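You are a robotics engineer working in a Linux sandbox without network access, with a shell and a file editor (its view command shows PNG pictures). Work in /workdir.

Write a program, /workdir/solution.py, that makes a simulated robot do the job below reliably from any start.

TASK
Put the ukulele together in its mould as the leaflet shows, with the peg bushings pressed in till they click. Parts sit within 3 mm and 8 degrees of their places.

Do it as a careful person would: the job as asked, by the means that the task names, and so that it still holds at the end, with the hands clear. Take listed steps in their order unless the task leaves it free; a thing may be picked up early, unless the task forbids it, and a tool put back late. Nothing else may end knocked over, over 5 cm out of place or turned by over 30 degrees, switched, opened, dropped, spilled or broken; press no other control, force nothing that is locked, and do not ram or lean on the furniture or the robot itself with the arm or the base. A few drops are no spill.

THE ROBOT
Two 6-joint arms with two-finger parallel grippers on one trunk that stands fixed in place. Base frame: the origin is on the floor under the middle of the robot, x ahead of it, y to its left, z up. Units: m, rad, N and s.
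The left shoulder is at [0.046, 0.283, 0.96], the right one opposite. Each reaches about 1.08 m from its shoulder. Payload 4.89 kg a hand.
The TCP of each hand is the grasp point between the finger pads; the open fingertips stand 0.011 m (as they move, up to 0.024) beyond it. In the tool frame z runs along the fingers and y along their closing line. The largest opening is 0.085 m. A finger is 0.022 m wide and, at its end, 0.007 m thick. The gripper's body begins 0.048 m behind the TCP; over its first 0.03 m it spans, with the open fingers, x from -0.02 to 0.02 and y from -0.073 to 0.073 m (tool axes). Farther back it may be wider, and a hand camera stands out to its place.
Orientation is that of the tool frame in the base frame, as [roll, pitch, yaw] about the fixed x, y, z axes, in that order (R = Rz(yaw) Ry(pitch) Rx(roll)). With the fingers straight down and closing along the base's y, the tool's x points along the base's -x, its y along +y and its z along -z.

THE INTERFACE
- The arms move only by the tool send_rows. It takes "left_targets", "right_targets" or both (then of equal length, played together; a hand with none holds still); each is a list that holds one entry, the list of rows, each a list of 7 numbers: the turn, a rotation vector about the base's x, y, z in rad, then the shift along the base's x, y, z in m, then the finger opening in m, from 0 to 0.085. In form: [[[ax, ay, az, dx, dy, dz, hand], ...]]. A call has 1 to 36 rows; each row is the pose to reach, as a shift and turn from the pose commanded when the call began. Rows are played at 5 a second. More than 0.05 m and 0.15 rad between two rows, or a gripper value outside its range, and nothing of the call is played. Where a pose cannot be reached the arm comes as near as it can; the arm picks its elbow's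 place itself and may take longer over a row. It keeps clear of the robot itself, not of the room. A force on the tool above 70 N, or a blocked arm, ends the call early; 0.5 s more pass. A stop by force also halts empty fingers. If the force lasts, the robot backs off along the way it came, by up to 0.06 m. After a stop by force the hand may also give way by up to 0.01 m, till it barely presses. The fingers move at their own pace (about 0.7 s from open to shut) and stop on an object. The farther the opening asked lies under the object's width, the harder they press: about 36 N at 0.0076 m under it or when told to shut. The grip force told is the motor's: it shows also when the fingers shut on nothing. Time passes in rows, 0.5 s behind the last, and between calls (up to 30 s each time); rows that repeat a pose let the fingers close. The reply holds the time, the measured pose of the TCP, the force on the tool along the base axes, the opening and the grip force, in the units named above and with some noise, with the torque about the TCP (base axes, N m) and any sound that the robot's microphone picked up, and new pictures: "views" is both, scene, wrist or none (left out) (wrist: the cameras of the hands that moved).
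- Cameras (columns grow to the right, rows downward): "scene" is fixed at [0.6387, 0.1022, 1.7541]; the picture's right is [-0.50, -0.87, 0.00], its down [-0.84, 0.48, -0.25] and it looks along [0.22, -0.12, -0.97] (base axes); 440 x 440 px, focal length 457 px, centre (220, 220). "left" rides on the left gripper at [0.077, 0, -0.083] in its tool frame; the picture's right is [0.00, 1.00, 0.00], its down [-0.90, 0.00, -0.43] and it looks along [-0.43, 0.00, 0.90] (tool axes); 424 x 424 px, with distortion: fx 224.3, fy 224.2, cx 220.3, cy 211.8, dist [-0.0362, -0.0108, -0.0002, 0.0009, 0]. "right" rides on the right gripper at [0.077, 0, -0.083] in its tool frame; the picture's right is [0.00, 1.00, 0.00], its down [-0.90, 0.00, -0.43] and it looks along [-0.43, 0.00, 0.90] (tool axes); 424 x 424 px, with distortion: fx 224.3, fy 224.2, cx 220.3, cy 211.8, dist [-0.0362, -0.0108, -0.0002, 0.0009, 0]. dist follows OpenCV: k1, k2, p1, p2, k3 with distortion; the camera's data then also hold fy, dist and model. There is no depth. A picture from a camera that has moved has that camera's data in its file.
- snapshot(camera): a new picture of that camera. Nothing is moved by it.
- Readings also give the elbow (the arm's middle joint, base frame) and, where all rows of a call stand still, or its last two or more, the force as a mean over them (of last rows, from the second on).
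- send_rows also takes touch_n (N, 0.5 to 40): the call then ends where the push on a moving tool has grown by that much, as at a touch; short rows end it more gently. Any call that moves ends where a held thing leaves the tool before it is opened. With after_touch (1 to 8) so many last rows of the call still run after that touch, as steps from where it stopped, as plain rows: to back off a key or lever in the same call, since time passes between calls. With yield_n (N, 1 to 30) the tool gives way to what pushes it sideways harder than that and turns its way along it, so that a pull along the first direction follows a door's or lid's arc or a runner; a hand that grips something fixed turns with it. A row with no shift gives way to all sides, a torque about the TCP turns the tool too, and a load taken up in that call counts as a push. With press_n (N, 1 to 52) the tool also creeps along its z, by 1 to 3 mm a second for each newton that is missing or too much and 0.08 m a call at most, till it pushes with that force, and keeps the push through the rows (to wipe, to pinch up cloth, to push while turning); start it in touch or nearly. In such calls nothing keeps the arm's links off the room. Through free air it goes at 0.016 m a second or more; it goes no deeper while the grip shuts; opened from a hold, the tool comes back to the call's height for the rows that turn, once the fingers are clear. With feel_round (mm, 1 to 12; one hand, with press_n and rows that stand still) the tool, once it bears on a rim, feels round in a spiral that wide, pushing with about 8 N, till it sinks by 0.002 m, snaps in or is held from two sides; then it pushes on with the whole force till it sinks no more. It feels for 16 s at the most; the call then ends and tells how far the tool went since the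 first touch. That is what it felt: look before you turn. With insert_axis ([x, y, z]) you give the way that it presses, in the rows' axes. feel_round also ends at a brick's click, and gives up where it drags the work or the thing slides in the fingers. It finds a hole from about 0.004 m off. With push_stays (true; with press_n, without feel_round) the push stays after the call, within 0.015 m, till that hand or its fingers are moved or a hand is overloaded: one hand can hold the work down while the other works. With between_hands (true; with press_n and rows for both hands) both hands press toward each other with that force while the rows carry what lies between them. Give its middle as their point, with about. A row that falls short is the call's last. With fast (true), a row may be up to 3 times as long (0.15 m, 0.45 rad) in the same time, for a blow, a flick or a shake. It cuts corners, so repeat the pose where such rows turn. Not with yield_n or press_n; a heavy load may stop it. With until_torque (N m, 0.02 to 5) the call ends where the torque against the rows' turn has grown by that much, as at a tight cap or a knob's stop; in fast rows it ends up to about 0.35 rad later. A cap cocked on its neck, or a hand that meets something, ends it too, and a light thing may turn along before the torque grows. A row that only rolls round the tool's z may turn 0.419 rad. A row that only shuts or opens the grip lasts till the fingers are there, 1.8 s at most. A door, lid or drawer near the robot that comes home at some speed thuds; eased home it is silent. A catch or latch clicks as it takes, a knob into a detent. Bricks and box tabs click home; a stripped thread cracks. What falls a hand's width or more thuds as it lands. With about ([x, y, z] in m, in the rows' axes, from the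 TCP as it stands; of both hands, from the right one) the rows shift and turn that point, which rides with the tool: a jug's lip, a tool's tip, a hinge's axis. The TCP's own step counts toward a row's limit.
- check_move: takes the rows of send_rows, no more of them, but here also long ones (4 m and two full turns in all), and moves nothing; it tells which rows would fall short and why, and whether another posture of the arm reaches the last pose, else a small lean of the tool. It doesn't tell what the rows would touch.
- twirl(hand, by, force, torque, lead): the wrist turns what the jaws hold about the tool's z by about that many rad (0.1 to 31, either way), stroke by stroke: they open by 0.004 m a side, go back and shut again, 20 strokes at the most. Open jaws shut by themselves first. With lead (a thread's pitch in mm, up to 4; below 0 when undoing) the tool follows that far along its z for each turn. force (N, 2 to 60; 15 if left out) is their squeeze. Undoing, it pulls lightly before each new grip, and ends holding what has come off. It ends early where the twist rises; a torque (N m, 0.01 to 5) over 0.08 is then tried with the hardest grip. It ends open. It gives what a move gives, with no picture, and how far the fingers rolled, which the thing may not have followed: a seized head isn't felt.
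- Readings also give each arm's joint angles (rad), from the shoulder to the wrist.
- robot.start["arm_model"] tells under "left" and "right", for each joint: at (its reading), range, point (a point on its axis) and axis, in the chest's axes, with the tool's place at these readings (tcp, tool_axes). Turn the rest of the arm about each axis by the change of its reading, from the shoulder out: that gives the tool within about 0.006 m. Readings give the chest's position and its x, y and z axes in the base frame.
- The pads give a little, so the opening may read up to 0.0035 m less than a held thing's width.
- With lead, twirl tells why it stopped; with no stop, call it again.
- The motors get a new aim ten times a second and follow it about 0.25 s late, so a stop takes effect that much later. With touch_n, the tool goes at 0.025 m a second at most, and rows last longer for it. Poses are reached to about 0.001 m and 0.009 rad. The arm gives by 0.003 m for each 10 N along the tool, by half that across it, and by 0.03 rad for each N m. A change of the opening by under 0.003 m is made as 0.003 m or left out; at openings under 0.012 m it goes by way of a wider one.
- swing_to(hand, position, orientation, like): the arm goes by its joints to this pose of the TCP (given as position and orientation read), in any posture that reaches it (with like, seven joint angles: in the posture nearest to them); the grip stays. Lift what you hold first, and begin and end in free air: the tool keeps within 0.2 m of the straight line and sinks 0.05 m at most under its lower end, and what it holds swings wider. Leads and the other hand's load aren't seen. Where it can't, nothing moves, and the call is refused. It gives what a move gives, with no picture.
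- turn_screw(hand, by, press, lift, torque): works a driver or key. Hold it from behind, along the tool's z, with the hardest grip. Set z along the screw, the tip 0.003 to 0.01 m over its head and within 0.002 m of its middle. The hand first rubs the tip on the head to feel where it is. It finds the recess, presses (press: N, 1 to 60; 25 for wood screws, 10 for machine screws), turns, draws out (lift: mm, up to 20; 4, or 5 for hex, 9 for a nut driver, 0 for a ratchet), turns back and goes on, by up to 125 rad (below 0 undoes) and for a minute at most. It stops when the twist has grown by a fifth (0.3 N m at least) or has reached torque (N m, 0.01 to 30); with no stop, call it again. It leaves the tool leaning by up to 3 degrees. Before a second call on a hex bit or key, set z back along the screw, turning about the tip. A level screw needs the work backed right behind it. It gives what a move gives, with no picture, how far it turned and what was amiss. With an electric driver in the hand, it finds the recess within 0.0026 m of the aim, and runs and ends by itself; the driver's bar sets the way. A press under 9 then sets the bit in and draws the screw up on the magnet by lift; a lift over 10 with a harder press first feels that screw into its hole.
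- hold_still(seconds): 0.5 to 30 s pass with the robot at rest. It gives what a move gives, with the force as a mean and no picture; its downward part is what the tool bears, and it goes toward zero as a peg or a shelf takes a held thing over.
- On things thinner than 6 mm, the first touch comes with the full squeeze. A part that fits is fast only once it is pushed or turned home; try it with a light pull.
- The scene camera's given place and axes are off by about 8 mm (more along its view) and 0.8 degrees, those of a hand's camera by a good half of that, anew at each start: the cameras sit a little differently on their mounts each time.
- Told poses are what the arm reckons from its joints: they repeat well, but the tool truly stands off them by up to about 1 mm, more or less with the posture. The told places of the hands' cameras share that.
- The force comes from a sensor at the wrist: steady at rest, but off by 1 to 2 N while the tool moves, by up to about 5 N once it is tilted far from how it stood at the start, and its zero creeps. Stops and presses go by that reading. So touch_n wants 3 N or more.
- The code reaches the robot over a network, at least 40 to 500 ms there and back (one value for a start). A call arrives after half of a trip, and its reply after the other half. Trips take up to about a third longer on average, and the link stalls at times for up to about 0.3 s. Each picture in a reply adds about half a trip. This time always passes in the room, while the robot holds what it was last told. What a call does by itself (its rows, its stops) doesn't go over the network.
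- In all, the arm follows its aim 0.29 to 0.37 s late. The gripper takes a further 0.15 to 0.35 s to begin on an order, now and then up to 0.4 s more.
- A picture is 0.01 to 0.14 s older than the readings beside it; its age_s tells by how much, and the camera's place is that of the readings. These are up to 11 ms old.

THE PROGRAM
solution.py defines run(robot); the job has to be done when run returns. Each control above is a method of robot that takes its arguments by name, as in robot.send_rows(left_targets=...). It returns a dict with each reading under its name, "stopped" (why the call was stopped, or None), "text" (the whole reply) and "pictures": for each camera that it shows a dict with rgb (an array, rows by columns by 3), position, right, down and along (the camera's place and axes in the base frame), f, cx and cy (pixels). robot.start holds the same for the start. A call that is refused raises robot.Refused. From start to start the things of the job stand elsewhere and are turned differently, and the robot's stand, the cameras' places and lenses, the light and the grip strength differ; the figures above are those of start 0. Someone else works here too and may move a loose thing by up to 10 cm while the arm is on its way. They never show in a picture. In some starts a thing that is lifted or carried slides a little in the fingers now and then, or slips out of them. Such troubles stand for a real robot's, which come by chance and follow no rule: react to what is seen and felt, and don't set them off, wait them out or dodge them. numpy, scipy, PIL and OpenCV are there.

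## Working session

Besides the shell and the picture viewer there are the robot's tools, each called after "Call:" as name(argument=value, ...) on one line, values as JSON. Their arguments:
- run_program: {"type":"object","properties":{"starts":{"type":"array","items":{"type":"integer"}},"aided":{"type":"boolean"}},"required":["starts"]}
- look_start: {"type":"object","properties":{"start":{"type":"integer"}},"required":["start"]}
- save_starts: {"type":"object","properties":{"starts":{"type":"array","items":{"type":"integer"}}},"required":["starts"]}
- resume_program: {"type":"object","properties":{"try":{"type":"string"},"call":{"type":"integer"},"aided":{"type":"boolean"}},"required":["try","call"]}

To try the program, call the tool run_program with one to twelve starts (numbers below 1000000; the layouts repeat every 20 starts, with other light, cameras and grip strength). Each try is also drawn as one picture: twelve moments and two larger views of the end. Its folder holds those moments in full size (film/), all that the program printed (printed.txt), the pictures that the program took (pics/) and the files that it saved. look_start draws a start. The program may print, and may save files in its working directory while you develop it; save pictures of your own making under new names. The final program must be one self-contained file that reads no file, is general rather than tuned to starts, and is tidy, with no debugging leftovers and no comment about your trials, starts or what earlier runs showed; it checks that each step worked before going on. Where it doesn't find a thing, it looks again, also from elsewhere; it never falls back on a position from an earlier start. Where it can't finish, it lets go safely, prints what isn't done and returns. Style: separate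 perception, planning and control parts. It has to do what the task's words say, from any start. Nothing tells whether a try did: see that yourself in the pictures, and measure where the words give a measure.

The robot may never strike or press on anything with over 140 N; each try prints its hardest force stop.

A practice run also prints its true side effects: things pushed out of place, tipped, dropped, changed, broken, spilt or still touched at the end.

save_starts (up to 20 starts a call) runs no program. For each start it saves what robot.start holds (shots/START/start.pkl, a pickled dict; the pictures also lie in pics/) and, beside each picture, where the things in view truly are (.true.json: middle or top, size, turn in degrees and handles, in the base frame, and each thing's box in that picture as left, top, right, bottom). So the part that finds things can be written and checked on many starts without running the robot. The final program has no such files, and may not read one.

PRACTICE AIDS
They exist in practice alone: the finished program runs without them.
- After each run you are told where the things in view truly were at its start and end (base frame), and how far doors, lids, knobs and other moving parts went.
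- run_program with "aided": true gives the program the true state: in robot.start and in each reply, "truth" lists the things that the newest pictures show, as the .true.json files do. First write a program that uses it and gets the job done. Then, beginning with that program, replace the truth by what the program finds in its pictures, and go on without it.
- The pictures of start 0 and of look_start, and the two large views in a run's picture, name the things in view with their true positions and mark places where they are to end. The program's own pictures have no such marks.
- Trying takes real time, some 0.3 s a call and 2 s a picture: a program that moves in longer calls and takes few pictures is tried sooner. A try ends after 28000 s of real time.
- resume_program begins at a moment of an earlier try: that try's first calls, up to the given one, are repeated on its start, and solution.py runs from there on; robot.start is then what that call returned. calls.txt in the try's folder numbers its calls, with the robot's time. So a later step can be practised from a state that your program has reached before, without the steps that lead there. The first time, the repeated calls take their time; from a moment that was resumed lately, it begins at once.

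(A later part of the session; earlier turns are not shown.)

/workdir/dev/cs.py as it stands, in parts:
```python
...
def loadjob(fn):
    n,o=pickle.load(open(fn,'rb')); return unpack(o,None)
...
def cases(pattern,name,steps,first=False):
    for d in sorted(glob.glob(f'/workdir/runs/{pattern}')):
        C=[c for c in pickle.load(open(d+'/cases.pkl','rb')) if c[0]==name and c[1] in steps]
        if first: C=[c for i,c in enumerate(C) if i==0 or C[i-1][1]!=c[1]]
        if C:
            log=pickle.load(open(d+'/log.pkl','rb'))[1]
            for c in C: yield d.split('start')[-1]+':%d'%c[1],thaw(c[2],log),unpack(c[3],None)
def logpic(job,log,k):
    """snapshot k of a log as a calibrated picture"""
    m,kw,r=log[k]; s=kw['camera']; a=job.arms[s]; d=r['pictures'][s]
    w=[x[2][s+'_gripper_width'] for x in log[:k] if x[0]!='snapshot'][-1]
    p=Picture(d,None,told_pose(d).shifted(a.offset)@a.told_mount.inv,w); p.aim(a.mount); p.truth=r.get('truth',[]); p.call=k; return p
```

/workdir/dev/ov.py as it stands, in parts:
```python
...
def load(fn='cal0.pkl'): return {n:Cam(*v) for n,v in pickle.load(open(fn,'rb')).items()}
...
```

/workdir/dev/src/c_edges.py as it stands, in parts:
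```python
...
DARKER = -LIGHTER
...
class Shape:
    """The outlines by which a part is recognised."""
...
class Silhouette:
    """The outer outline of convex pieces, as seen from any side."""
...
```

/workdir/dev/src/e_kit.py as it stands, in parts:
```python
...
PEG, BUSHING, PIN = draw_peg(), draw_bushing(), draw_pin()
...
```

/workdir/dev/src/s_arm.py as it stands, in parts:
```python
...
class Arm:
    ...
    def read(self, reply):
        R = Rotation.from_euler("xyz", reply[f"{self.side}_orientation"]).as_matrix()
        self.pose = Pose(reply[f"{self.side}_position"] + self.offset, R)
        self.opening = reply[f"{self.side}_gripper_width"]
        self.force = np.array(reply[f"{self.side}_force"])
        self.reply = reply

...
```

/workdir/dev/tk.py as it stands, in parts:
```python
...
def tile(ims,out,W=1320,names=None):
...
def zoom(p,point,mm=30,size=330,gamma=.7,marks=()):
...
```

```bash
cd /workdir/dev; grep -vE 'measure_|settle|fingers|relocate|feel 4|sight' ../runs/040_start131/trace.txt | sed -E 's/ +/ /g' | cut -c1-170
```

```text
missing []
STEP 0 short brace call 21 t 36.1
 ferry short brace [1023.5 144.7 752.3] yaw-186.0 up[ 0. -0.11 0.99] lean18 az-12 roll18 call 26
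 feel 3.0 asked -15.2 went [ 4.1 -0.1 -15.3] False F [-0.4 -1.5 0.9] w 0.0141
 feel 2.5 asked -11.7 went [-0.2 -0.2 -6.7] True F [-1.2 -0.7 0.7] w 0.0069
 found 1.04 short brace [990.3 327.9 745.5] yaw24.1 up[-0. 0. 1.] False TRUTH [([990.0, 327.0, 746.0], 24.0, 0)] around [990.11 327.65 746.2 ] cpu 10 call 40
 plan left short brace [990.3 327.9 745.5] yaw24.1 up[-0. 0. 1.] | A [0 0] w7 lean30 az-66 | A [0 0] w7 lean30 az0 call 40
 feel 8 asked -8.5 went [-0.1 -0.1 -8.3] False F [-0.6 -1.7 1.4] w 0.0069
 rock True [ 0.12 -0.14 -0.73]
STEP 1 long brace call 60 t 167.7
 shove long brace [1080.7 133.9 744.5] yaw-0.7 up[-0. 0. 1.] lean47 az8 [-25.99 1.02 1.74] call 65
 feel 3.0 asked -12.0 went [ 0. 0. -11.4] False F [-0.5 -2.5 1.4] w 0.0
 found 1.06 long brace [1088. 138.3 745.6] yaw20.0 up[ 0. -0. 1.] False TRUTH [([1088.0, 138.0, 746.0], 20.0, 0)] around [1055.29 134.84 744.53] cpu 12 call 76
 ferry long brace [1088.6 138.2 745.2] yaw20.0 up[0.01 0. 1. ] lean42 az-55 roll13 call 80
 feel 3.0 asked -15.6 went [ 3.7 1.9 -15.7] False F [-1.3 -1.7 1.6] w 0.0123
 feel 2.5 asked -12.8 went [ 0.2 0. -8.3] True F [-1.1 -2.8 1.5] w 0.0069
 found 1.05 long brace [997.3 312.3 744.9] yaw23.7 up[0. 0. 1.] False TRUTH [([997.0, 312.0, 746.0], 24.0, 0)] around [997.09 311.37 744.78] cpu 15 call 94
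 plan right long brace [997.3 312.3 744.9] yaw23.7 up[0. 0. 1.] | A [ 0 60] w7 lean46 az-66 | A [ 0 -10] w7 lean34 az0 call 94
 feel 8 asked -8.5 went [-0.3 0. -8.9] False F [-2.6 2. -1. ] w 0.0069
 rock True [-0.53 0.49 -1.15]
STEP 2 soundboard call 122 t 346.5
 plan left soundboard [756.8 241. 753. ] yaw-90.0 up[-0. -0. 1.] | A [34. 24.] w67 lean38 az-26 | A [34. 24.] w67 lean38 az-26 call 122
 feel 2.5 asked -9.8 went [0. 0.1 0. ] True F [-0.8 -3.3 2.9] w 0.0651
 found 1.08 soundboard [750.7 238. 752.7] yaw-93.7 up[ 0. -0. 1.] False TRUTH [([751.0, 238.0, 756.0], -94.0, 0)] around [756.03 236.19 760.93] cpu 12 call 144
 plan right soundboard [750.7 238. 752.7] yaw-93.7 up[ 0. -0. 1.] | A [ 33. -22.] w66 lean30 az20 | A [ 33. -22.] w66 lean30 az24 call 144
 lower True [-1.82 -0.33 4.1 ]
STEP 3 tuning peg call 163 t 463.1
 plan left tuning peg [812.9 12.8 770. ] yaw-90.1 up[0. 0. 1.] | A [0 0] w13 lean26 az-30 | A [0 0] w13 lean26 az-30 call 163
 push (8.0, 8) went [ 0.2 0. -10.1] F [-1.1 -2.4 4.8] 
 push (1, 9) went [-0.2 0. 0.8] F [-0.5 -2. 0.9] 
 lower True [-0.24 0.06 0.65]
STEP 4 tuning peg call 180 t 502.9
 plan left tuning peg [813.2 54.9 770. ] yaw-90.1 up[0. 0. 1.] | A [0 0] w13 lean26 az-45 | A [0 0] w13 lean26 az-45 call 180
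 lower True [ 0.79 -0. 0.1 ]
STEP 5 tuning peg call 201 t 540.4
 plan left tuning peg [812.9 -29.1 769.9] yaw-90.1 up[0. 0. 1.] | A [0 0] w13 lean26 az-30 | A [0 0] w13 lean26 az-30 call 201
 lower True [ 0.18 -0.39 0.18]
STEP 6 tuning peg call 218 t 586.6
 plan left tuning peg [813.2 -70.8 770.2] yaw-90.1 up[0. 0. 1.] | A [0 0] w13 lean18 az-60 | A [0 0] w13 lean18 az-60 call 218
 push (8.0, 8) went [ -0.7 0. -10.4] F [-0.6 -1.3 3.7] 
 push (1, 9) went [ 0.2 -0.1 0.9] F [-0.5 -1.4 1.2] 
 lower True [ 0.33 -0.3 1.01]
STEP 7 neck call 235 t 624.9
 plan left neck [885.2 194.5 767.8] yaw-90.1 up[ 0. -0. 1.] | A [-115 0] w39 lean38 az-90 | A [-115 0] w39 lean38 az-90 call 235
 feel 3 asked -12.6 went [ -0.2 -0.2 -12.7] False F [-0.3 -1. -0.8] w 0.0405
 feel 3 asked -13.0 went [ 0.2 -1. -13.3] False F [ 0.1 -1. 0. ] w 0.0405
 lower True [-0.04 0.16 -0.56]
STEP 8 peg bushing call 252 t 657.5
 plan left peg bushing [ 802.8 -119. 759. ] yaw-0.2 up[-0. 0. 1.] | A [0 0] w12 lean26 az-60 | A [0 0] w12 lean26 az-30 call 252
 feel 3 asked -13.1 went [ -0.2 -0.2 -12.2] False F [-0.6 -1.3 2. ] w 0.0123
 lower True [-0.2 -0.37 9.5 ]
 feel 3.0 asked -8.0 went [ 0.4 0.5 -4.1] True F [-0.6 -2.2 2.4] w 0.0075 h 0.72
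 ! heard: snap
 push (34, 9) went [ 0.8 0.4 -2.4] F [-2.5 -2.3 33.5] snap
 push (1, 9) went [-1. -0.4 2.3] F [-0.3 -1.7 1.8] 
STEP 9 peg bushing call 272 t 702.1
 plan left peg bushing [ 807.2 -164.9 758.9] yaw-0.1 up[-0. 0. 1.] | A [0 0] w12 lean26 az-90 | A [0 0] w12 lean26 az-30 call 272
 feel 3 asked -13.1 went [ -0.2 0.1 -13.1] False F [-0.4 -1.9 1.7] w 0.0123
 lower True [ 0.14 -0.09 8.73]
 feel 3.0 asked -8.0 went [ 0.1 0. -2.7] True F [-0.7 -2. 2.6] w 0.0081 h 1.45
 ! heard: snap
 push (34, 9) went [ 0.2 0.1 -2.2] F [-5. -1.3 34.2] snap
 push (1, 9) went [ 0. -0.3 2. ] F [-0.2 -1.6 1.8] 
STEP 10 peg bushing call 299 t 759.3
 plan left peg bushing [ 813.1 -194.7 758.9] yaw-0.2 up[0. 0. 1.] | A [0 0] w12 lean26 az-60 | A [0 0] w12 lean26 az-30 call 299
 feel 3 asked -13.1 went [ -0.2 -0.1 -13.5] False F [-0.4 -2.2 1.6] w 0.0129
 lower True [ 0.02 -0.25 8.71]
 feel 3.0 asked -8.0 went [ 0.1 0.3 -3.3] True F [ 0.3 -0.7 2.5] w 0.0084 h 0.89
 ! heard: snap
 push (34, 9) went [ 1.3 0.6 -2.2] F [-4.7 0.1 33. ] snap
 push (1, 9) went [-1.2 -1.2 1. ] F [-0.2 -1.8 0. ] 
STEP 11 peg bushing call 329 t 824.2
 plan left peg bushing [ 813. -230.7 758.9] yaw-0.5 up[0. 0. 1.] | A [0 0] w12 lean26 az-61 | A [0 0] w12 lean26 az-30 call 329
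 ! stopped in row 22 (left hand): the held thing left the tool; the commanded pose is now the measured one
 SLIP peg bushing after 13.2 s [ 30. 484.7 25. ] call 336
 found 0.91 peg bushing [825.5 239.8 744.6] yaw19.6 up[-0. 0.89 0.46] True TRUTH [([825.0, 239.0, 745.0], -29.0, 70)] around [843.98 254.42 783.92] cpu 10 call 344
 detour peg bushing [825.5 239.8 744.6] yaw19.6 up[-0. 0.89 0.46] ('left', 'A 6.0 w12 lean2 az-70', 'B 6.0 w12 lean6 az0', 'peg bushing [705.1 265.6 745.3] yaw-90.0 up[0.
 feel 2.5 asked -9.0 went [ 0. 0.1 -8.5] True F [-0.1 -0.7 1.4] w 0.0129
 found 1.03 peg bushing [706.4 264.9 745.1] yaw-87.8 up[-0. 0.95 0.33] True TRUTH [([706.0, 265.0, 745.0], 139.0, 70)] around [705.41 265.79 743.22] cpu 5 call 361
 detour peg bushing [706.4 264.9 745.1] yaw-87.8 up[-0. 0.95 0.33] ('right', 'A -6.0 w12 lean46 az2', 'B -6.0 w12 lean25 az0', 'peg bushing [705.1 265.6 744.9] yaw-270.0 
 feel 2.5 asked -9.2 went [ 0.2 0.2 -6. ] True F [-1.9 1.6 -0.8] w 0.0129
 found 1.08 peg bushing [704. 265.1 744.6] yaw-0.6 up[-0. -0. 1.] False TRUTH [([704.0, 265.0, 745.0], -12.0, 0)] around [704.94 266.28 744.93] cpu 6 call 381
 plan left peg bushing [704. 265.1 744.6] yaw-0.6 up[-0. -0. 1.] | A [0 0] w12 lean26 az-31 | A [0 0] w12 lean26 az-30 call 381
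 feel 3 asked -13.1 went [ -0.1 0. -12.9] False F [-0.7 -1.7 1.3] w 0.0129
 lower True [-0.03 0.05 9.04]
 feel 3.0 asked -8.0 went [ 0.4 0.9 -1.6] True F [ 0.1 -1.1 2.2] w 0.0075 h 1.57
 ! heard: snap
 push (34, 9) went [ 0.4 0. -2.4] F [-4.6 0.7 34.2] snap
 push (1, 9) went [ 0.1 -0.4 2.1] F [ 0.6 -1.3 0.9] 
STEP 12 fretboard call 412 t 1048.8
 plan left fretboard [ 701. -130.1 755. ] yaw-90.1 up[-0. -0. 1.] | A [0 0] w41 lean42 az-90 | A [0 0] w41 lean42 az-90 call 412
 lower True [-0.17 -0.02 -0.33]
STEP 13 bridge call 435 t 1093.5
 plan right bridge [679.8 44.2 744.9] yaw20.9 up[ 0. -0. 1.] | A [0 0] w24 lean26 az111 | A [0 0] w24 lean26 az0 call 435
 ! stopped in row 26 (right hand): the held thing left the tool; the commanded pose is now the measured one
 SLIP bridge after 14.6 s [ 256.3 -201. 89.3] call 443
 found 1.02 bridge [ 937.2 -151.2 810.9] yaw-111.5 up[ 0. -0. -1.] True TRUTH [([937.0, -152.0, 811.0], -111.0, 0)] around [ 939.44 -157.1 833.86] cpu 14 call 451
 detour bridge [ 937.2 -151.2 810.9] yaw-111.5 up[ 0. -0. -1.] ('right', 'B 9.0 w70 lean45 az68', 'A 9.0 w70 lean45 az90', 'bridge [705.1 265.6 752.1] yaw-270.0 up[-1. 0.
 feel 2.5 asked -9.0 went [-0.1 -0.2 -4. ] True F [-5.6 2.7 2.9] w 0.0699
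 found 0.93 bridge [704.6 265.3 751.5] yaw-89.6 up[-1. 0. 0.] True TRUTH [([705.0, 265.0, 752.0], 90.0, 90)] around [705.23 265.87 753.76] cpu 7 call 471
 detour bridge [704.6 265.3 751.5] yaw-89.6 up[-1. 0. 0.] ('left', 'A 5.0 w70 lean50 az90', 'B 5.0 w70 lean40 az0', 'bridge [705.1 265.6 744.3] yaw0.0 up[0. 0. 1.]') cpu 
 feel 2.5 asked -10.1 went [ 0.8 -0.6 -6.5] True F [ 0.1 -2.2 2. ] w 0.0699
 found 1.07 bridge [704.7 265.6 743.8] yaw-179.7 up[-0. 0. 1.] False TRUTH [([705.0, 265.0, 744.0], -180.0, 0)] around [705.18 265.25 745.25] cpu 7 call 489
 plan right bridge [704.7 265.6 743.8] yaw-179.7 up[-0. 0. 1.] | A [0 0] w70 lean30 az0 | A [0 0] w70 lean30 az90 call 489
 lower True [-0.2 -0.03 0.17]
STEP 14 nut call 505 t 1318.5
 plan left nut [ 777.6 -114.7 755.9] yaw-0.1 up[0. 0. 1.] | A [0 0] w4 lean26 az-90 | A [0 0] w4 lean26 az-0 call 505
 ! stopped in row 9 (left hand): the held thing left the tool; the commanded pose is now the measured one
 SLIP nut after 2.7 s [25.9 44.8 8.8] call 514
 found 0.96 nut [790.1 -95.1 758.8] yaw-200.1 up[0. 0. 1.] True TRUTH [([790.0, -96.0, 758.0], -20.0, 0)] around [802.13 -70.07 764.73] cpu 7 call 522
 plan left nut [790.1 -95.1 758.8] yaw-200.1 up[0. 0. 1.] | A [0 0] w4 lean26 az-110 | A [0 0] w4 lean26 az-0 call 522
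 push (8.0, 8) went [ 0.1 0. -0.2] F [-0.5 -1.1 7.8] 
 ! the left tool went since the first touch: [0.0005, 0.0009, -0.0049]
 round (1,) went [ 0.4 0.7 -4.9] F [ 1.4 -1.7 9.2] dt 17.0
 push (8.0, 5) went [-0.1 -0.2 0. ] F [ 1.8 -1. 7.8] 
 push (1, 9) went [0.1 0. 0.5] F [ 0.4 -1.8 1.2] 
 lower True [-0.43 0.3 -0.31]
STEP 15 saddle call 549 t 1428.9
 plan right saddle [ 777.1 -199.6 756.6] yaw-0.0 up[0. 0. 1.] | A [0 0] w3 lean26 az-90 | A [0 0] w3 lean26 az0 call 549
 push (8.0, 8) went [ 0.1 0.2 -0.1] F [-2.8 0.8 6.7] 
 ! the right tool went since the first touch: [-0.001, 0.001, -0.0048]
 round (1,) went [-1.1 1. -4.9] F [-3.3 1.5 6.9] dt 16.9
 push (8.0, 5) went [ 0. 0. -0.1] F [-3.3 1.4 8.9] 
 push (1, 9) went [0.1 0. 0.1] F [-1.7 1.5 1. ] 
 lower True [ 1.16 0.83 -0.28]
STEP 16 bridge pin call 569 t 1489.9
 plan right bridge pin [777.2 59.8 759.4] yaw0.3 up[0. 0. 1.] | A [0 0] w7 lean26 az0 | A [0 0] w7 lean26 az-30 call 569
 feel 3 asked -16.2 went [ -0.5 0.4 -15.3] False F [-0.4 1.2 -1.6] w 0.0081
 lower True [-0.34 0.17 9.09]
STEP 17 bridge pin call 587 t 1526.1
 plan right bridge pin [777.4 26.1 759.3] yaw0.2 up[-0. -0. 1.] | A [0 0] w7 lean26 az0 | A [0 0] w7 lean26 az-30 call 587
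 feel 3 asked -16.0 went [ 0.3 0.7 -15.9] False F [ 0.2 1.7 -1.4] w 0.0081
 lower True [-0.23 0.52 8.95]
STEP 18 bridge pin call 606 t 1561.5
 plan right bridge pin [777.3 -7.7 759.2] yaw-0.3 up[0. 0. 1.] | A [0 0] w7 lean26 az-15 | A [0 0] w7 lean26 az-30 call 606
 feel 3 asked -16.2 went [-0.1 -0.2 -3.4] True F [-0.2 0.8 -2.1] w 0.0075
 push (8.0, 8) went [ -0.1 1. -19.7] F [-2.8 3.3 8. ] 
 push (1, 9) went [ 0.2 -0.1 0.4] F [-2.6 2.4 1.3] 
 lower True [-0.3 1.05 2.76]
STEP 19 bridge pin call 622 t 1595.0
 plan right bridge pin [777.5 -41.8 759.4] yaw-0.3 up[0. 0. 1.] | A [0 0] w7 lean26 az-15 | A [0 0] w7 lean26 az-30 call 622
 feel 3 asked -16.5 went [ 0.2 0.1 -2. ] True F [-0.2 0.5 -1. ] w 0.0075
 push (8.0, 8) went [ 0. 0.4 -0.2] F [-1.9 0.2 7.6] 
 ! the right tool went since the first touch: [-0.0001, -0.0006, -0.0001]
 round (1,) went [-0.1 -0.5 -0.1] F [-1.3 0. 7.6] dt 17.0
 push (8.0, 5) went [0.1 0.1 0. ] F [-2.2 -0.3 9.1] 
 push (1, 9) went [-0.4 -0.4 0. ] F [-0.3 0.8 1.7] 
 lower False [ 0.01 -0.04 22.17]
 feel 3 asked -16.5 went [ 0.1 0.3 -2.3] True F [-0.4 0.6 -1.9] w 0.0075
 push (8.0, 8) went [-0.1 0.2 -0.1] F [-1.6 -0.3 8.6] 
 ! the right tool went since the first touch: [0.0004, -0.0008, -0.0007]
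 round (2,) went [ 0.5 -1. -0.8] F [-0.8 4.3 5. ] dt 16.9
 push (8.0, 5) went [-0.2 -0.1 -0.1] F [-1. 3. 8.4] 
 push (1, 9) went [-0.1 -0.9 0.1] F [-1.4 1.9 1.3] 
 lower False [ 1.14 -1.49 21.52]
 feel 3 asked -16.7 went [-0.4 0.2 -3.9] True F [-0.3 0.8 -1.8] w 0.0075
 push (8.0, 8) went [ 0. 0.2 -0.2] F [-2.3 -0.1 8.7] 
 ! the right tool went since the first touch: [-0.0016, 0.0026, -0.0195] stopped in row 2 (right hand): it sank and bears again, or is held from two sides; the commanded 
 round (3,) went [ -1.6 2.5 -19.5] F [-0.1 0.7 0. ] dt 6.0
 push (8.0, 5) went [-0.1 0.1 -0.4] F [-1.5 0. 8.1] 
 push (1, 9) went [0.1 0. 0.3] F [0.2 0.3 0.9] 
 lower True [-1.82 2.77 1.59]
```

```bash
cd /workdir/dev; cat fs.py; grep -h "SLIP" ../runs/03[6-9]*/trace.txt ../runs/040*/trace.txt | sed -E 's/ +/ /g' | head -50
```

```text
# fs.py run:step:idx,idx ...  -> tiles chosen cells of fitNN.png into v/a.png
import sys
from PIL import Image,ImageDraw
cells=[]
for a in sys.argv[1:]:
    r,k,ix=a.split(':'); n,s=r.split('_'); im=Image.open(f'/workdir/runs/{n}_start{s}/fit{int(k):02d}.png')
    cs=[im.crop((330*(j%5),330*(j//5),330*(j%5+1),330*(j//5+1))) for j in range(im.width//330*(im.height//330))]; cs=[c for c in cs if c.getbbox()]
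    for j in ix.split(','):
        c=cs[int(j)]; ImageDraw.Draw(c).text((2,318),f'{r}:{k}:{j}',fill='yellow'); cells.append(c)
M=Image.new('RGB',(330*min(4,len(cells)),330*((len(cells)+3)//4)))
for j,c in enumerate(cells): M.paste(c,(330*(j%4),330*(j//4)))
M.save('/workdir/v/a.png')
 SLIP short brace after 6.5 s [ -5.5 -185. 118.1] call 59
 SLIP short brace after 2.8 s [-19.3 2. 229.8] call 196
 SLIP long brace after 113.1 s [337.64 156.55 -47.67] call 260
 SLIP neck after 22.5 s [ 75.1 -37.6 70. ] call 558
 SLIP fretboard after 3.6 s [178.6 228.6 94.1] call 394
 SLIP bridge pin after 3.5 s [ 24.6 -16.1 96.6] call 557
 SLIP soundboard after 4.1 s [ 154.1 -247.3 102. ] call 236
 SLIP peg bushing after 3.8 s [109.7 327.6 96.6] call 361
 SLIP fretboard after 3.5 s [182.4 239.5 95.7] call 444
 SLIP fretboard after 24.9 s [164.2 176.6 2. ] call 458
 SLIP soundboard after 2.7 s [ 9.5 -8.8 104.6] call 176
 SLIP neck after 2.5 s [ 5.4 -2.2 85.1] call 285
 SLIP peg bushing after 14.8 s [122.2 414.1 52.8] call 368
 SLIP peg bushing after 16.2 s [161.7 451.2 51.7] call 497
 SLIP tuning peg after 3.2 s [ 9.2 78.3 1.6] call 178
 SLIP short brace after 15.0 s [ -52.8 -379.1 69.9] call 65
 SLIP peg bushing after 13.2 s [ 30. 484.7 25. ] call 336
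 SLIP bridge after 14.6 s [ 256.3 -201. 89.3] call 443
 SLIP nut after 2.7 s [25.9 44.8 8.8] call 514
```

```bash
cd /workdir/dev; cat > t1.py <<'E'
exec(open('/workdir/dev/cs.py').read())
d='/workdir/runs/040_start123'; st,log=pickle.load(open(d+'/log.pkl','rb')); job=loadjob(d+'/state00.pkl')
ks=[k for k,e in enumerate(log) if e[0]=='snapshot' and 65<k<75]
tile([Image.fromarray(np.uint8(logpic(job,log,k).rgb)) for k in ks],'a',names=ks)
E
python t1.py
```

```text
(no output)
```

View /workdir/v/a.png

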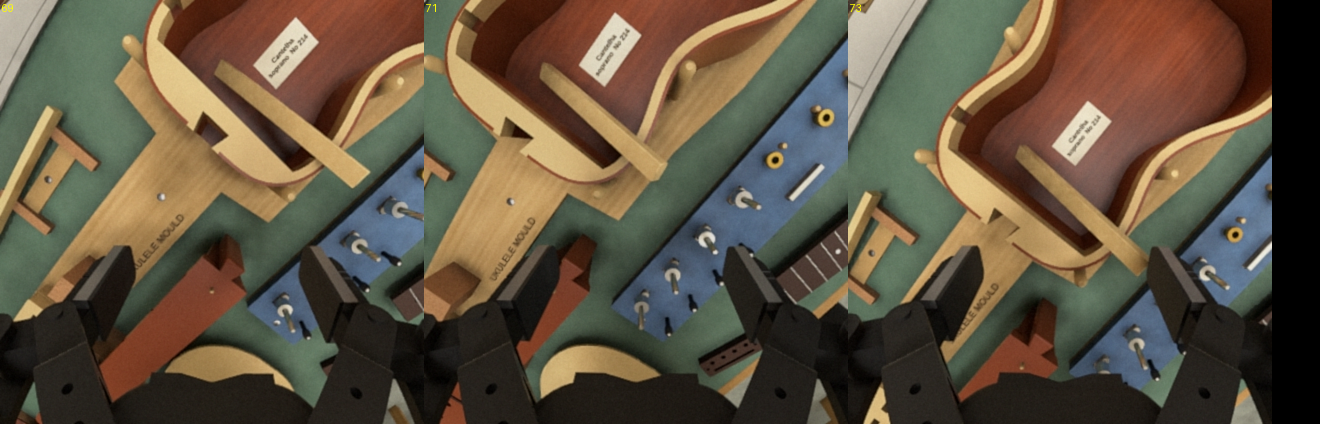

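```bash
cd /workdir/dev; awk '/STEP 15/,/STEP 16/' ../runs/040_start131/trace.txt | sed -E 's/ +/ /g' | cut -c1-150;  awk '/STEP 18/,0' ../runs/040_start131/trace.txt | sed -E 's/ +/ /g' | grep -E 'STEP|measure|sight|settle|lower' | cut -c1-150; python fs.py 040_131:15:1,2 040_131:18:1,2 040_131:19:1,2,3,4
```

```text
STEP 15 saddle call 549 t 1428.9
 plan right saddle [ 777.1 -199.6 756.6] yaw-0.0 up[0. 0. 1.] | A [0 0] w3 lean26 az-90 | A [0 0] w3 lean26 az0 call 549
 relocate [-0.65 0.03 -0.1 0.01 -0. 0.08] m1.00 a1.00 n88
 feel 4 asked -11.3 went [ 0.1 0. -11.5] False F [ 2.4 0.3 -1.2] w 0.0117
 settle 0 [ 0.18 -0.11 0.04]
 fingers 0.0 3.3 F [ 3.5 0.2 -1.6]
 measure_held [ 0.04 -0.34 -0.02 0.36 -0.74 2.3 ] m0.61 a0.73 n44
 measure_held [ 0.03 -0.34 -0.18 0.39 -3.03 2.35] m0.64 a0.74 n44
 measure_held [-0.22 -0.36 -0.3 0.85 4.74 2.02] m1.00 a1.00 n35
 measure_held [-0.6 -0.36 -0.18 0.26 -2.75 1.98] m1.00 a1.00 n25
 measure_held [-0.13 -0.35 -0.27 0.38 4.71 2.02] m1.00 a1.00 n35
 measure_held [ 0.48 -0.45 -0.09 -2.01 -0.16 3.45] m0.88 a0.89 n43
 measure_held [-0.52 -0.34 -0.17 0.24 -2.53 1.96] m1.00 a1.00 n26
 sight moved [-1.75 -0.86 -0.03] [-0.14 -0.23 0.08] ('truth', [0.0, -0.7, 0.5], 2, 0)
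 measure_host [ 0.4 -0.37 0.1 0.07 -0.02 4.41] m0.96 a1.00 n162
 settle 2 [ 0.03 -0.3 0.1 0.03 -0.11 0.14]
 feel 4 asked -9.0 went [ 0.1 0.1 -2.9] True F [-2.2 1.1 -0.3] w 0.0027
 push (8.0, 8) went [ 0.1 0.2 -0.1] F [-2.8 0.8 6.7] 
 ! the right tool went since the first touch: [-0.001, 0.001, -0.0048]
 round (1,) went [-1.1 1. -4.9] F [-3.3 1.5 6.9] dt 16.9
 push (8.0, 5) went [ 0. 0. -0.1] F [-3.3 1.4 8.9] 
 push (1, 9) went [0.1 0. 0.1] F [-1.7 1.5 1. ] 
 lower True [ 1.16 0.83 -0.28]
 fingers 12.0 11.700000000000001 F [-2.4 2.8 -0.1]
 measure_host [ 0.43 -0.4 0.16 -0.04 -0.07 0.27] m0.92 a0.95 n76
 measure_seated [ 0.24 -0.47 0.01 -0.13 0.02 0.92] m1.00 a1.00 n87
STEP 16 bridge pin call 569 t 1489.9
STEP 18 bridge pin call 606 t 1561.5
 settle 0 [ 0.03 -0.19 -0.1 ]
 measure_held [ 0.22 -0.2 -0. 26.47 -28.73 0.05] m0.62 a0.65 n16
 measure_held [ 0.19 -0.4 0.01 -4.5 -25.9 -0.04] m0.73 a0.75 n15
 measure_held [ 0.2 -0.11 0.02 30.92 -12.97 -0.01] m0.67 a0.70 n15
 measure_held [ 0.62 -0.4 0.08 -5.48 -22.82 -0.03] m0.67 a0.75 n15
 measure_held [ 0.8 -0.4 0.06 3.75 -29.96 -0.02] m0.71 a0.69 n14
 measure_held [ 0.27 -0.34 0.05 10.73 15.46 -0.02] m0.67 a0.61 n12
 measure_held [ 1.25 -0.06 0.01 0.87 34. -0.01] m0.69 a0.58 n13
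 sight moved [-1.29 -1.12 -0.01] [-0.6 2.23 -0.06] ('truth', [1.4, -0.5, -0.5], 4, 2)
 measure_host [ 0.5 -0.83 -0.12 -0. 0.03 0.01] m0.97 a1.00 n64
 settle 2 [0.02 0.27 0.66]
 lower True [-0.3 1.05 2.76]
 measure_host [-1.55 1.21 0.21 0.02 -0.16 5.25] m0.95 a0.96 n73
 measure_seated [ 0.02 -0. -0.02 -0.02 0.02 0. ] m1.00 a1.00 n28
STEP 19 bridge pin call 622 t 1595.0
 settle 1 [-0.26 0.04 0.15]
 measure_held [ 0.86 -0.25 -0. 24.84 -58.87 0.02] m0.73 a0.75 n15
 measure_held [ 0.77 -0.26 0.07 21.16 -24.04 -0.01] m0.64 a0.70 n14
 measure_held [ 0.48 -0.26 0.17 7.87 -23.43 -0.06] m0.64 a0.65 n14
 measure_held [ 0.48 -0.01 0.15 -2.87 -22.56 0.01] m0.69 a0.65 n13
 measure_held [ -0.27 -0.14 -0.06 18.77 -14.78 -0.02] m0.75 a0.70 n16
 measure_held [-0.23 -0.27 -0. 17.61 35.8 -0.02] m0.64 a0.70 n14
 measure_held [ -0.91 -0.13 0.06 5.21 -26.11 -0.02] m0.53 a0.47 n15
 sight moved [-1.81 -0.51 -0.02] [ 0.31 3.7 -0.1 ] ('truth', [1.5, -0.7, -0.8], 3, 4)
 measure_host [-1.48 0.96 0.16 0.11 -0.17 6.84] m0.99 a0.98 n86
 settle 3 [ 0.32 0.07 -0.32]
 lower False [ 0.01 -0.04 22.17]
 measure_held [ -0.04 -0.05 -0.01 2.45 -20.54 -0.04] m0.62 a0.65 n13
 measure_held [ -0.06 -0.27 -0.01 12.36 -22.62 0.04] m0.64 a0.61 n14
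 measure_held [-0.07 -0.25 0.02 18.35 26.25 0.05] m0.62 a0.61 n13
 measure_held [ 0.37 -0.24 0.05 11.08 -19.66 0.01] m0.64 a0.62 n14
 measure_held [ 0.35 -0.26 0.07 11.61 30.95 0.01] m0.64 a0.62 n14
 measure_held [ -0.4 -0.1 0.11 2.59 -28.24 -0.01] m0.64 a0.40 n14
 measure_held [ 0.72 0.03 0.03 3.75 20.84 -0.01] m0.50 a0.62 n12
 sight moved [-0.59 -1.12 -0.04] [0.39 1.11 0.01] ('truth', [1.3, -1.2, 0.3], 3, 2)
 measure_host [-0.35 0.18 0.02 0.11 -0.07 6.6 ] m0.97 a0.98 n77
 settle 3 [ 0.26 -0.13 -0.1 ]
 lower False [ 1.14 -1.49 21.52]
 measure_held [ 0.24 -0.12 0. 3.29 2.36 0.02] m0.62 a0.57 n13
 measure_held [ 0.22 -0.1 0.03 7.68 2.55 0.02] m0.64 a0.65 n14
 measure_held [ -0.18 -0.14 0.1 3.91 -19.53 -0.03] m0.54 a0.57 n13
 measure_held [ 0.26 -0.08 0.02 6.82 -46.79 0. ] m0.64 a0.65 n14
 measure_held [ 0.67 -0.08 0.1 5.35 6.16 0.01] m0.64 a0.65 n14
 measure_held [-0.18 -0.05 0.02 2.17 -8.49 0.05] m0.47 a0.35 n15
 measure_held [ -0.27 -0.02 0.1 1.12 -21.89 -0.01] m0.64 a0.40 n14
 sight moved [-0.51 -1.28 -0.03] [-0.27 0.03 -0.02] ('truth', [1.2, -0.7, 1.1], 4, 1)
 measure_host [-1.41 1.57 0.23 0.24 -0.13 9.73] m0.93 a0.96 n75
 settle 3 [ 0.23 -0.03 0.44]
 ! the right tool went since the first touch: [-0.0016, 0.0026, -0.0195] stopped in row 2 (right hand): it sank and bears again, or is held from two s
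 lower True [-1.82 2.77 1.59]
 measure_host [1.28 1.22 0.13 0.08 0.13 0.84] m0.51 a0.53 n75
 measure_seated [-0.9 -0.66 -0. 0.09 -0.17 0. ] m0.50 a0.54 n28
```

View /workdir/v/a.png

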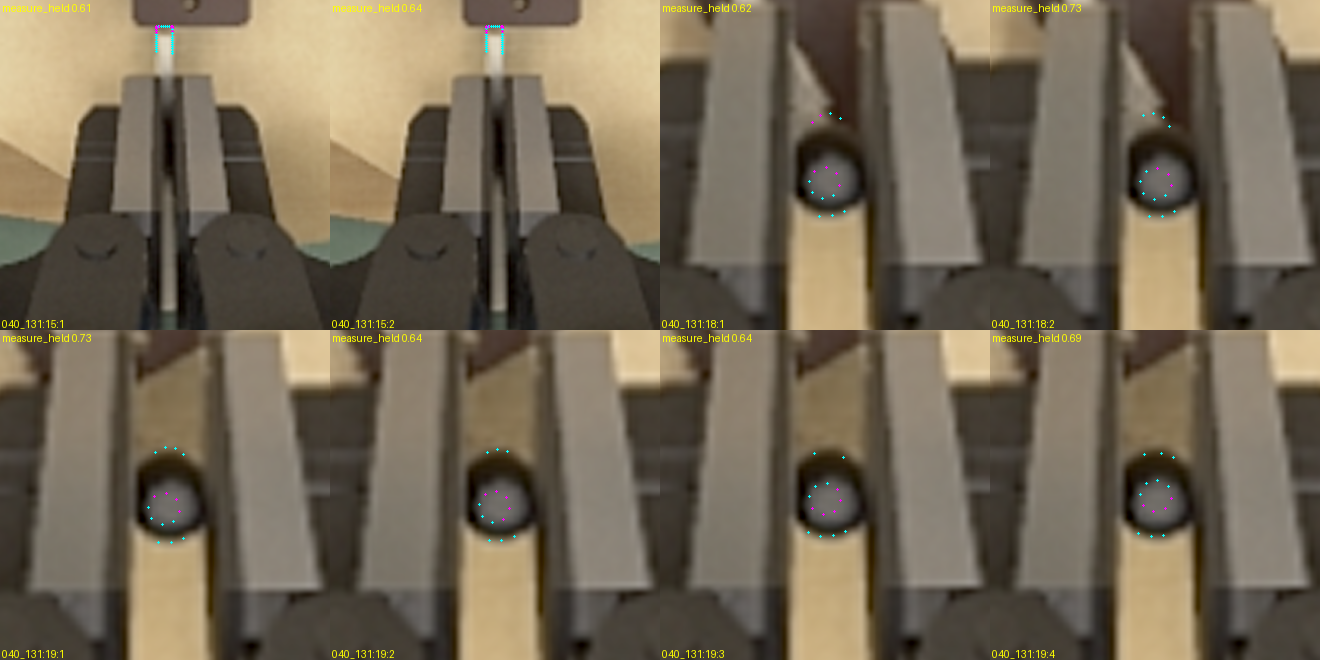

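```bash
cd /workdir/dev; for d in ../runs/03[89]_* ../runs/040*; do awk '/STEP 16/,0' $d/trace.txt | sed -E 's/ +/ /g' | grep -E 'sight|feel 3 |lower' | cut -c1-110 | sed -E 's/asked.*(True|False) F.*/\1/; s/sight moved//; s/feel 3//' | tr '\n' ' ' | sed 's/lower \(True\|False\)\([^]]*]\)/L\1\2\n/g' | sed "s/^/${d: -3} /"; done | cut -c1-150; cat > t1.py <<'E'
exec(open('/workdir/dev/cs.py').read())
ims=[];N=[]
for n,a,r in list(cases('039_*','measure_held',range(16,20),True))[:14]+list(cases('040_*','measure_held',range(16,20),True)):
    ims.append(zoom(a[0],a[2]((0,0,.02)),11,216,marks=[(Shape(Silhouette(PIN.pieces,DARKER)),a[2])])); N.append(n)
tile(ims,'a',W=1300,names=N)
E
python t1.py
```

```text
123   [0.3 0.59 0.45] [ 0.28 -0.11 0.02] ('truth', [-0.3, -0.4, -0.5], 1, 0)   False  LTrue [-0.13 -0.05 8.24]
123    [ 1.38 -1.81 -5.61] [2.89 1.29 0.08] ('truth', [-0.6, 2.0, 5.2], 1, 3)   True  LTrue [ 0.77 -1.66 -3.33]
123    [ 0.08 -0.12 0.41] [-1.18 -0.01 0.01] ('truth', [0.3, -0.6, -0.1], 1, 1)   False  LTrue [-0.33 0.17 7.94]
123    [ 0.28 -0.39 0.49] [-1.62 -1.29 0.06] ('truth', [0.3, 0.2, -0.2], 0, 2)   False  LTrue [ 0.32 -0.28 7.42]
123  120   [ 0.1 -0.53 0.03] [-0.62 0.69 0.03] ('truth', [-0.5, -1.6, 0.0], 3, 0)   False  LTrue [-0.08 0.13 8.13]
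120    [-0.71 -1.66 0.16] [-1.19 2.1 0.03] ('truth', [-0.6, -1.4, 0.1], 3, 2)   False  LTrue [-0.39 -0.11 8.19]
120  127   [-0.09 -1.09 0.21] [-0.57 0.04 0.02] ('truth', [-1.3, 0.2, -2.4], 0, 1)   False  LTrue [0.01 0.47 7.73]
127    [-1.22 -1.09 -2.85] [-6.85 4.15 0.03] ('truth', [-0.7, 2.2, 0.6], 1, 8)   True  LFalse [-1.07 0.45 18.27]
127    [-0.65 -0.66 0.41] [0.08 0.37 0.05] ('truth', [0.1, 2.3, 2.0], 11, 1)   True  LFalse [-2.95 -1.56 10.77]
127    [-1.65 -0.92 0.06] [ 6.16 -3.74 0.01] ('truth', [3.1, 6.3, 7.3], 44, 7)   True  LTrue [-8.12 -0.45 2.93]
127    [-1.57 -1.78 0.22] [-9.36 5.7 0.07] ('truth', [0.0, 2.7, -2.8], 1, 11)   True  LFalse [-0.84 -0.87 19.53]
127    [-1.17 0.19 0.03] [-0.41 0.15 0.03] ('truth', [1.3, 4.6, -0.1], 28, 0)   True  LFalse [-3.24 -2.11 12.42]
127    [-3.31 -4.75 0.1 ] [0.74 0.24 0.1 ] ('truth', [3.9, 9.6, 5.1], 46, 1)   True  LTrue [0.49 0.37 6.6 ]
127  129   [ 0.52 -0.24 0.17] [-0.54 -0.22 0.05] ('truth', [0.7, 0.1, 0.4], 0, 1)   False  LTrue [0.32 0.06 7.85]
129    [-0.64 0.74 0.01] [-0.5 0.32 0.03] ('truth', [1.0, 1.3, -1.1], 1, 1)   False  LTrue [ 0.01 -0.23 7.86]
129    [-0.4 0.07 0.13] [-0.28 -0.09 0.1 ] ('truth', [0.9, 0.1, -0.0], 0, 0)   False  LTrue [-0.28 0.19 7.83]
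129    [-0.9 0.48 -2.99] [-0.26 -0.39 0.11] ('truth', [1.3, -0.2, 3.3], 1, 0)   False  LTrue [-0.21 0.26 8.31]
129  134   [ 0.01 -0.27 0.32] [ 0.21 -0.91 0.04] ('truth', [1.0, -1.3, -0.4], 2, 1)   False  LTrue [0.45 0.27 7.77]
134    [ 1.96 -3.92 0.19] [1.19 0.93 0.08] ('truth', [-0.9, 3.3, -0.1], 2, 2)   True  LFalse [-0.13 -1.42 21.81]
134    [ 0.55 -1.01 0.45] [0.19 0.08 0.18] ('truth', [-1.7, 3.5, -0.0], 1, 1)   True  LTrue [ 1.68 -0.11 1.57]
134    [ 1.19 -2.86 0.68] [-1.38 -1.04 0.06] ('truth', [-0.3, 2.3, -0.2], 1, 2)   True  LFalse [-1.06 -0.02 20.22]
134    [-0.62 1. 0.28] [ 0.83 -0.11 0.09] ('truth', [-0.7, 2.0, 1.7], 13, 1)   True  LFalse [-0.5 0.22 15.29]
134    [ 0.32 -0.95 0.26] [-0.36 -0.6 0.09] ('truth', [-2.5, 4.1, 6.0], 29, 0)   True  LTrue [ 9.2 -3.87 3.06]
134    [-1.5 2.88 -3.02] [-0.46 -0.32 0.04] ('truth', [2.4, -3.0, 3.2], 0, 1)   True  LFalse [-0.67 -0.41 18.89]
134    [-0.18 0.32 0.13] [-0.06 0.02 0.03] ('truth', [2.6, -2.7, 3.4], 1, 0)   True  LTrue [-0.15 1.54 -2.14]
134  131   [-0.9 -1.13 -0.03] [ 0.07 0.43 -0.01] ('truth', [0.9, -0.4, -0.4], 3, 1)   False  LTrue [-0.34 0.17 9.09]
131    [-0.54 -0.99 0.02] [-0.74 0.3 0.02] ('truth', [0.4, -0.7, -0.0], 3, 1)   False  LTrue [-0.23 0.52 8.95]
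131    [-1.29 -1.12 -0.01] [-0.6 2.23 -0.06] ('truth', [1.4, -0.5, -0.5], 4, 2)   True  LTrue [-0.3 1.05 2.76]
131    [-1.81 -0.51 -0.02] [ 0.31 3.7 -0.1 ] ('truth', [1.5, -0.7, -0.8], 3, 4)   True  LFalse [ 0.01 -0.04 22.17]
131    [-0.59 -1.12 -0.04] [0.39 1.11 0.01] ('truth', [1.3, -1.2, 0.3], 3, 2)   True  LFalse [ 1.14 -1.49 21.52]
131    [-0.51 -1.28 -0.03] [-0.27 0.03 -0.02] ('truth', [1.2, -0.7, 1.1], 4, 1)   True  LTrue [-1.82 2.77 1.59]
131  Traceback (most recent call last):
  File "/workdir/dev/t1.py", line 3, in <module>
    for n,a,r in list(cases('039_*','measure_held',range(16,20),True))[:14]+list(cases('040_*','measure_held',range(16,20),True)):
                                                                            ~~~~^^^^^^^^^^^^^^^^^^^^^^^^^^^^^^^^^^^^^^^^^^^^^^^^^
  File "<string>", line 16, in cases
FileNotFoundError: [Errno 2] No such file or directory: '/workdir/runs/040_start120/cases.pkl'
```

View /workdir/v/a.png

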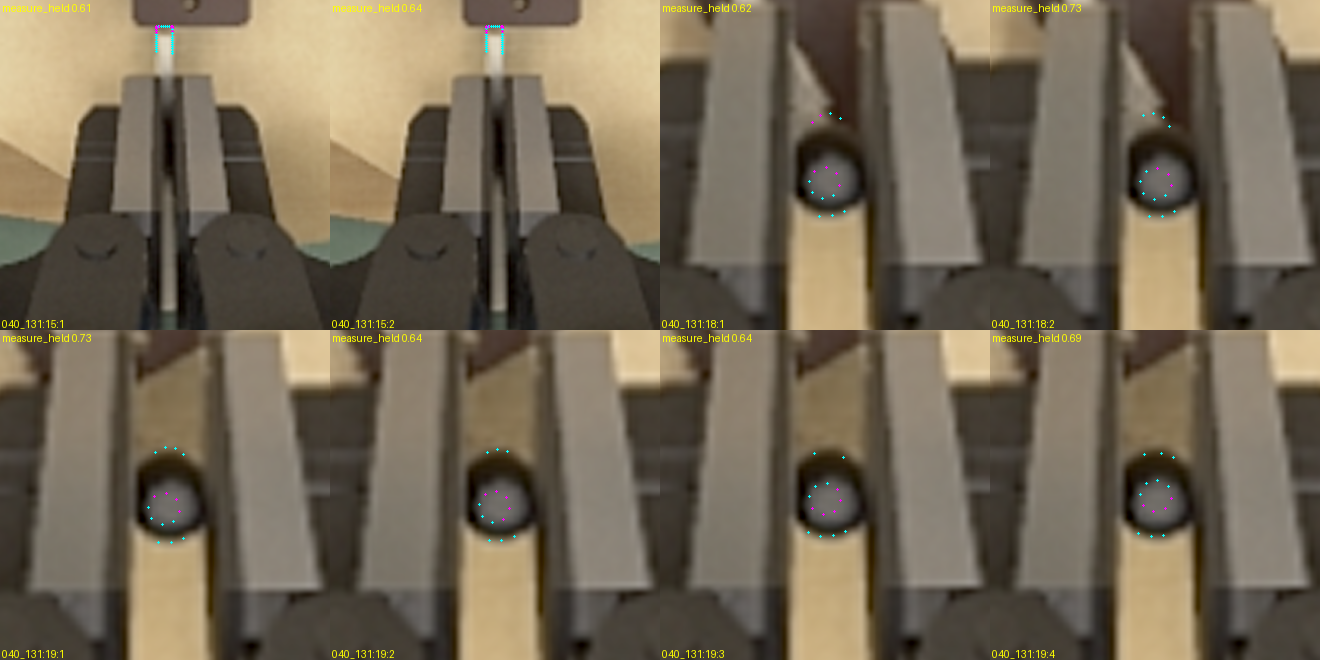

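```bash
cd /workdir/dev; sed -i "s/040_\*/040_start131/" t1.py; python t1.py
```

```text
(no output)
```

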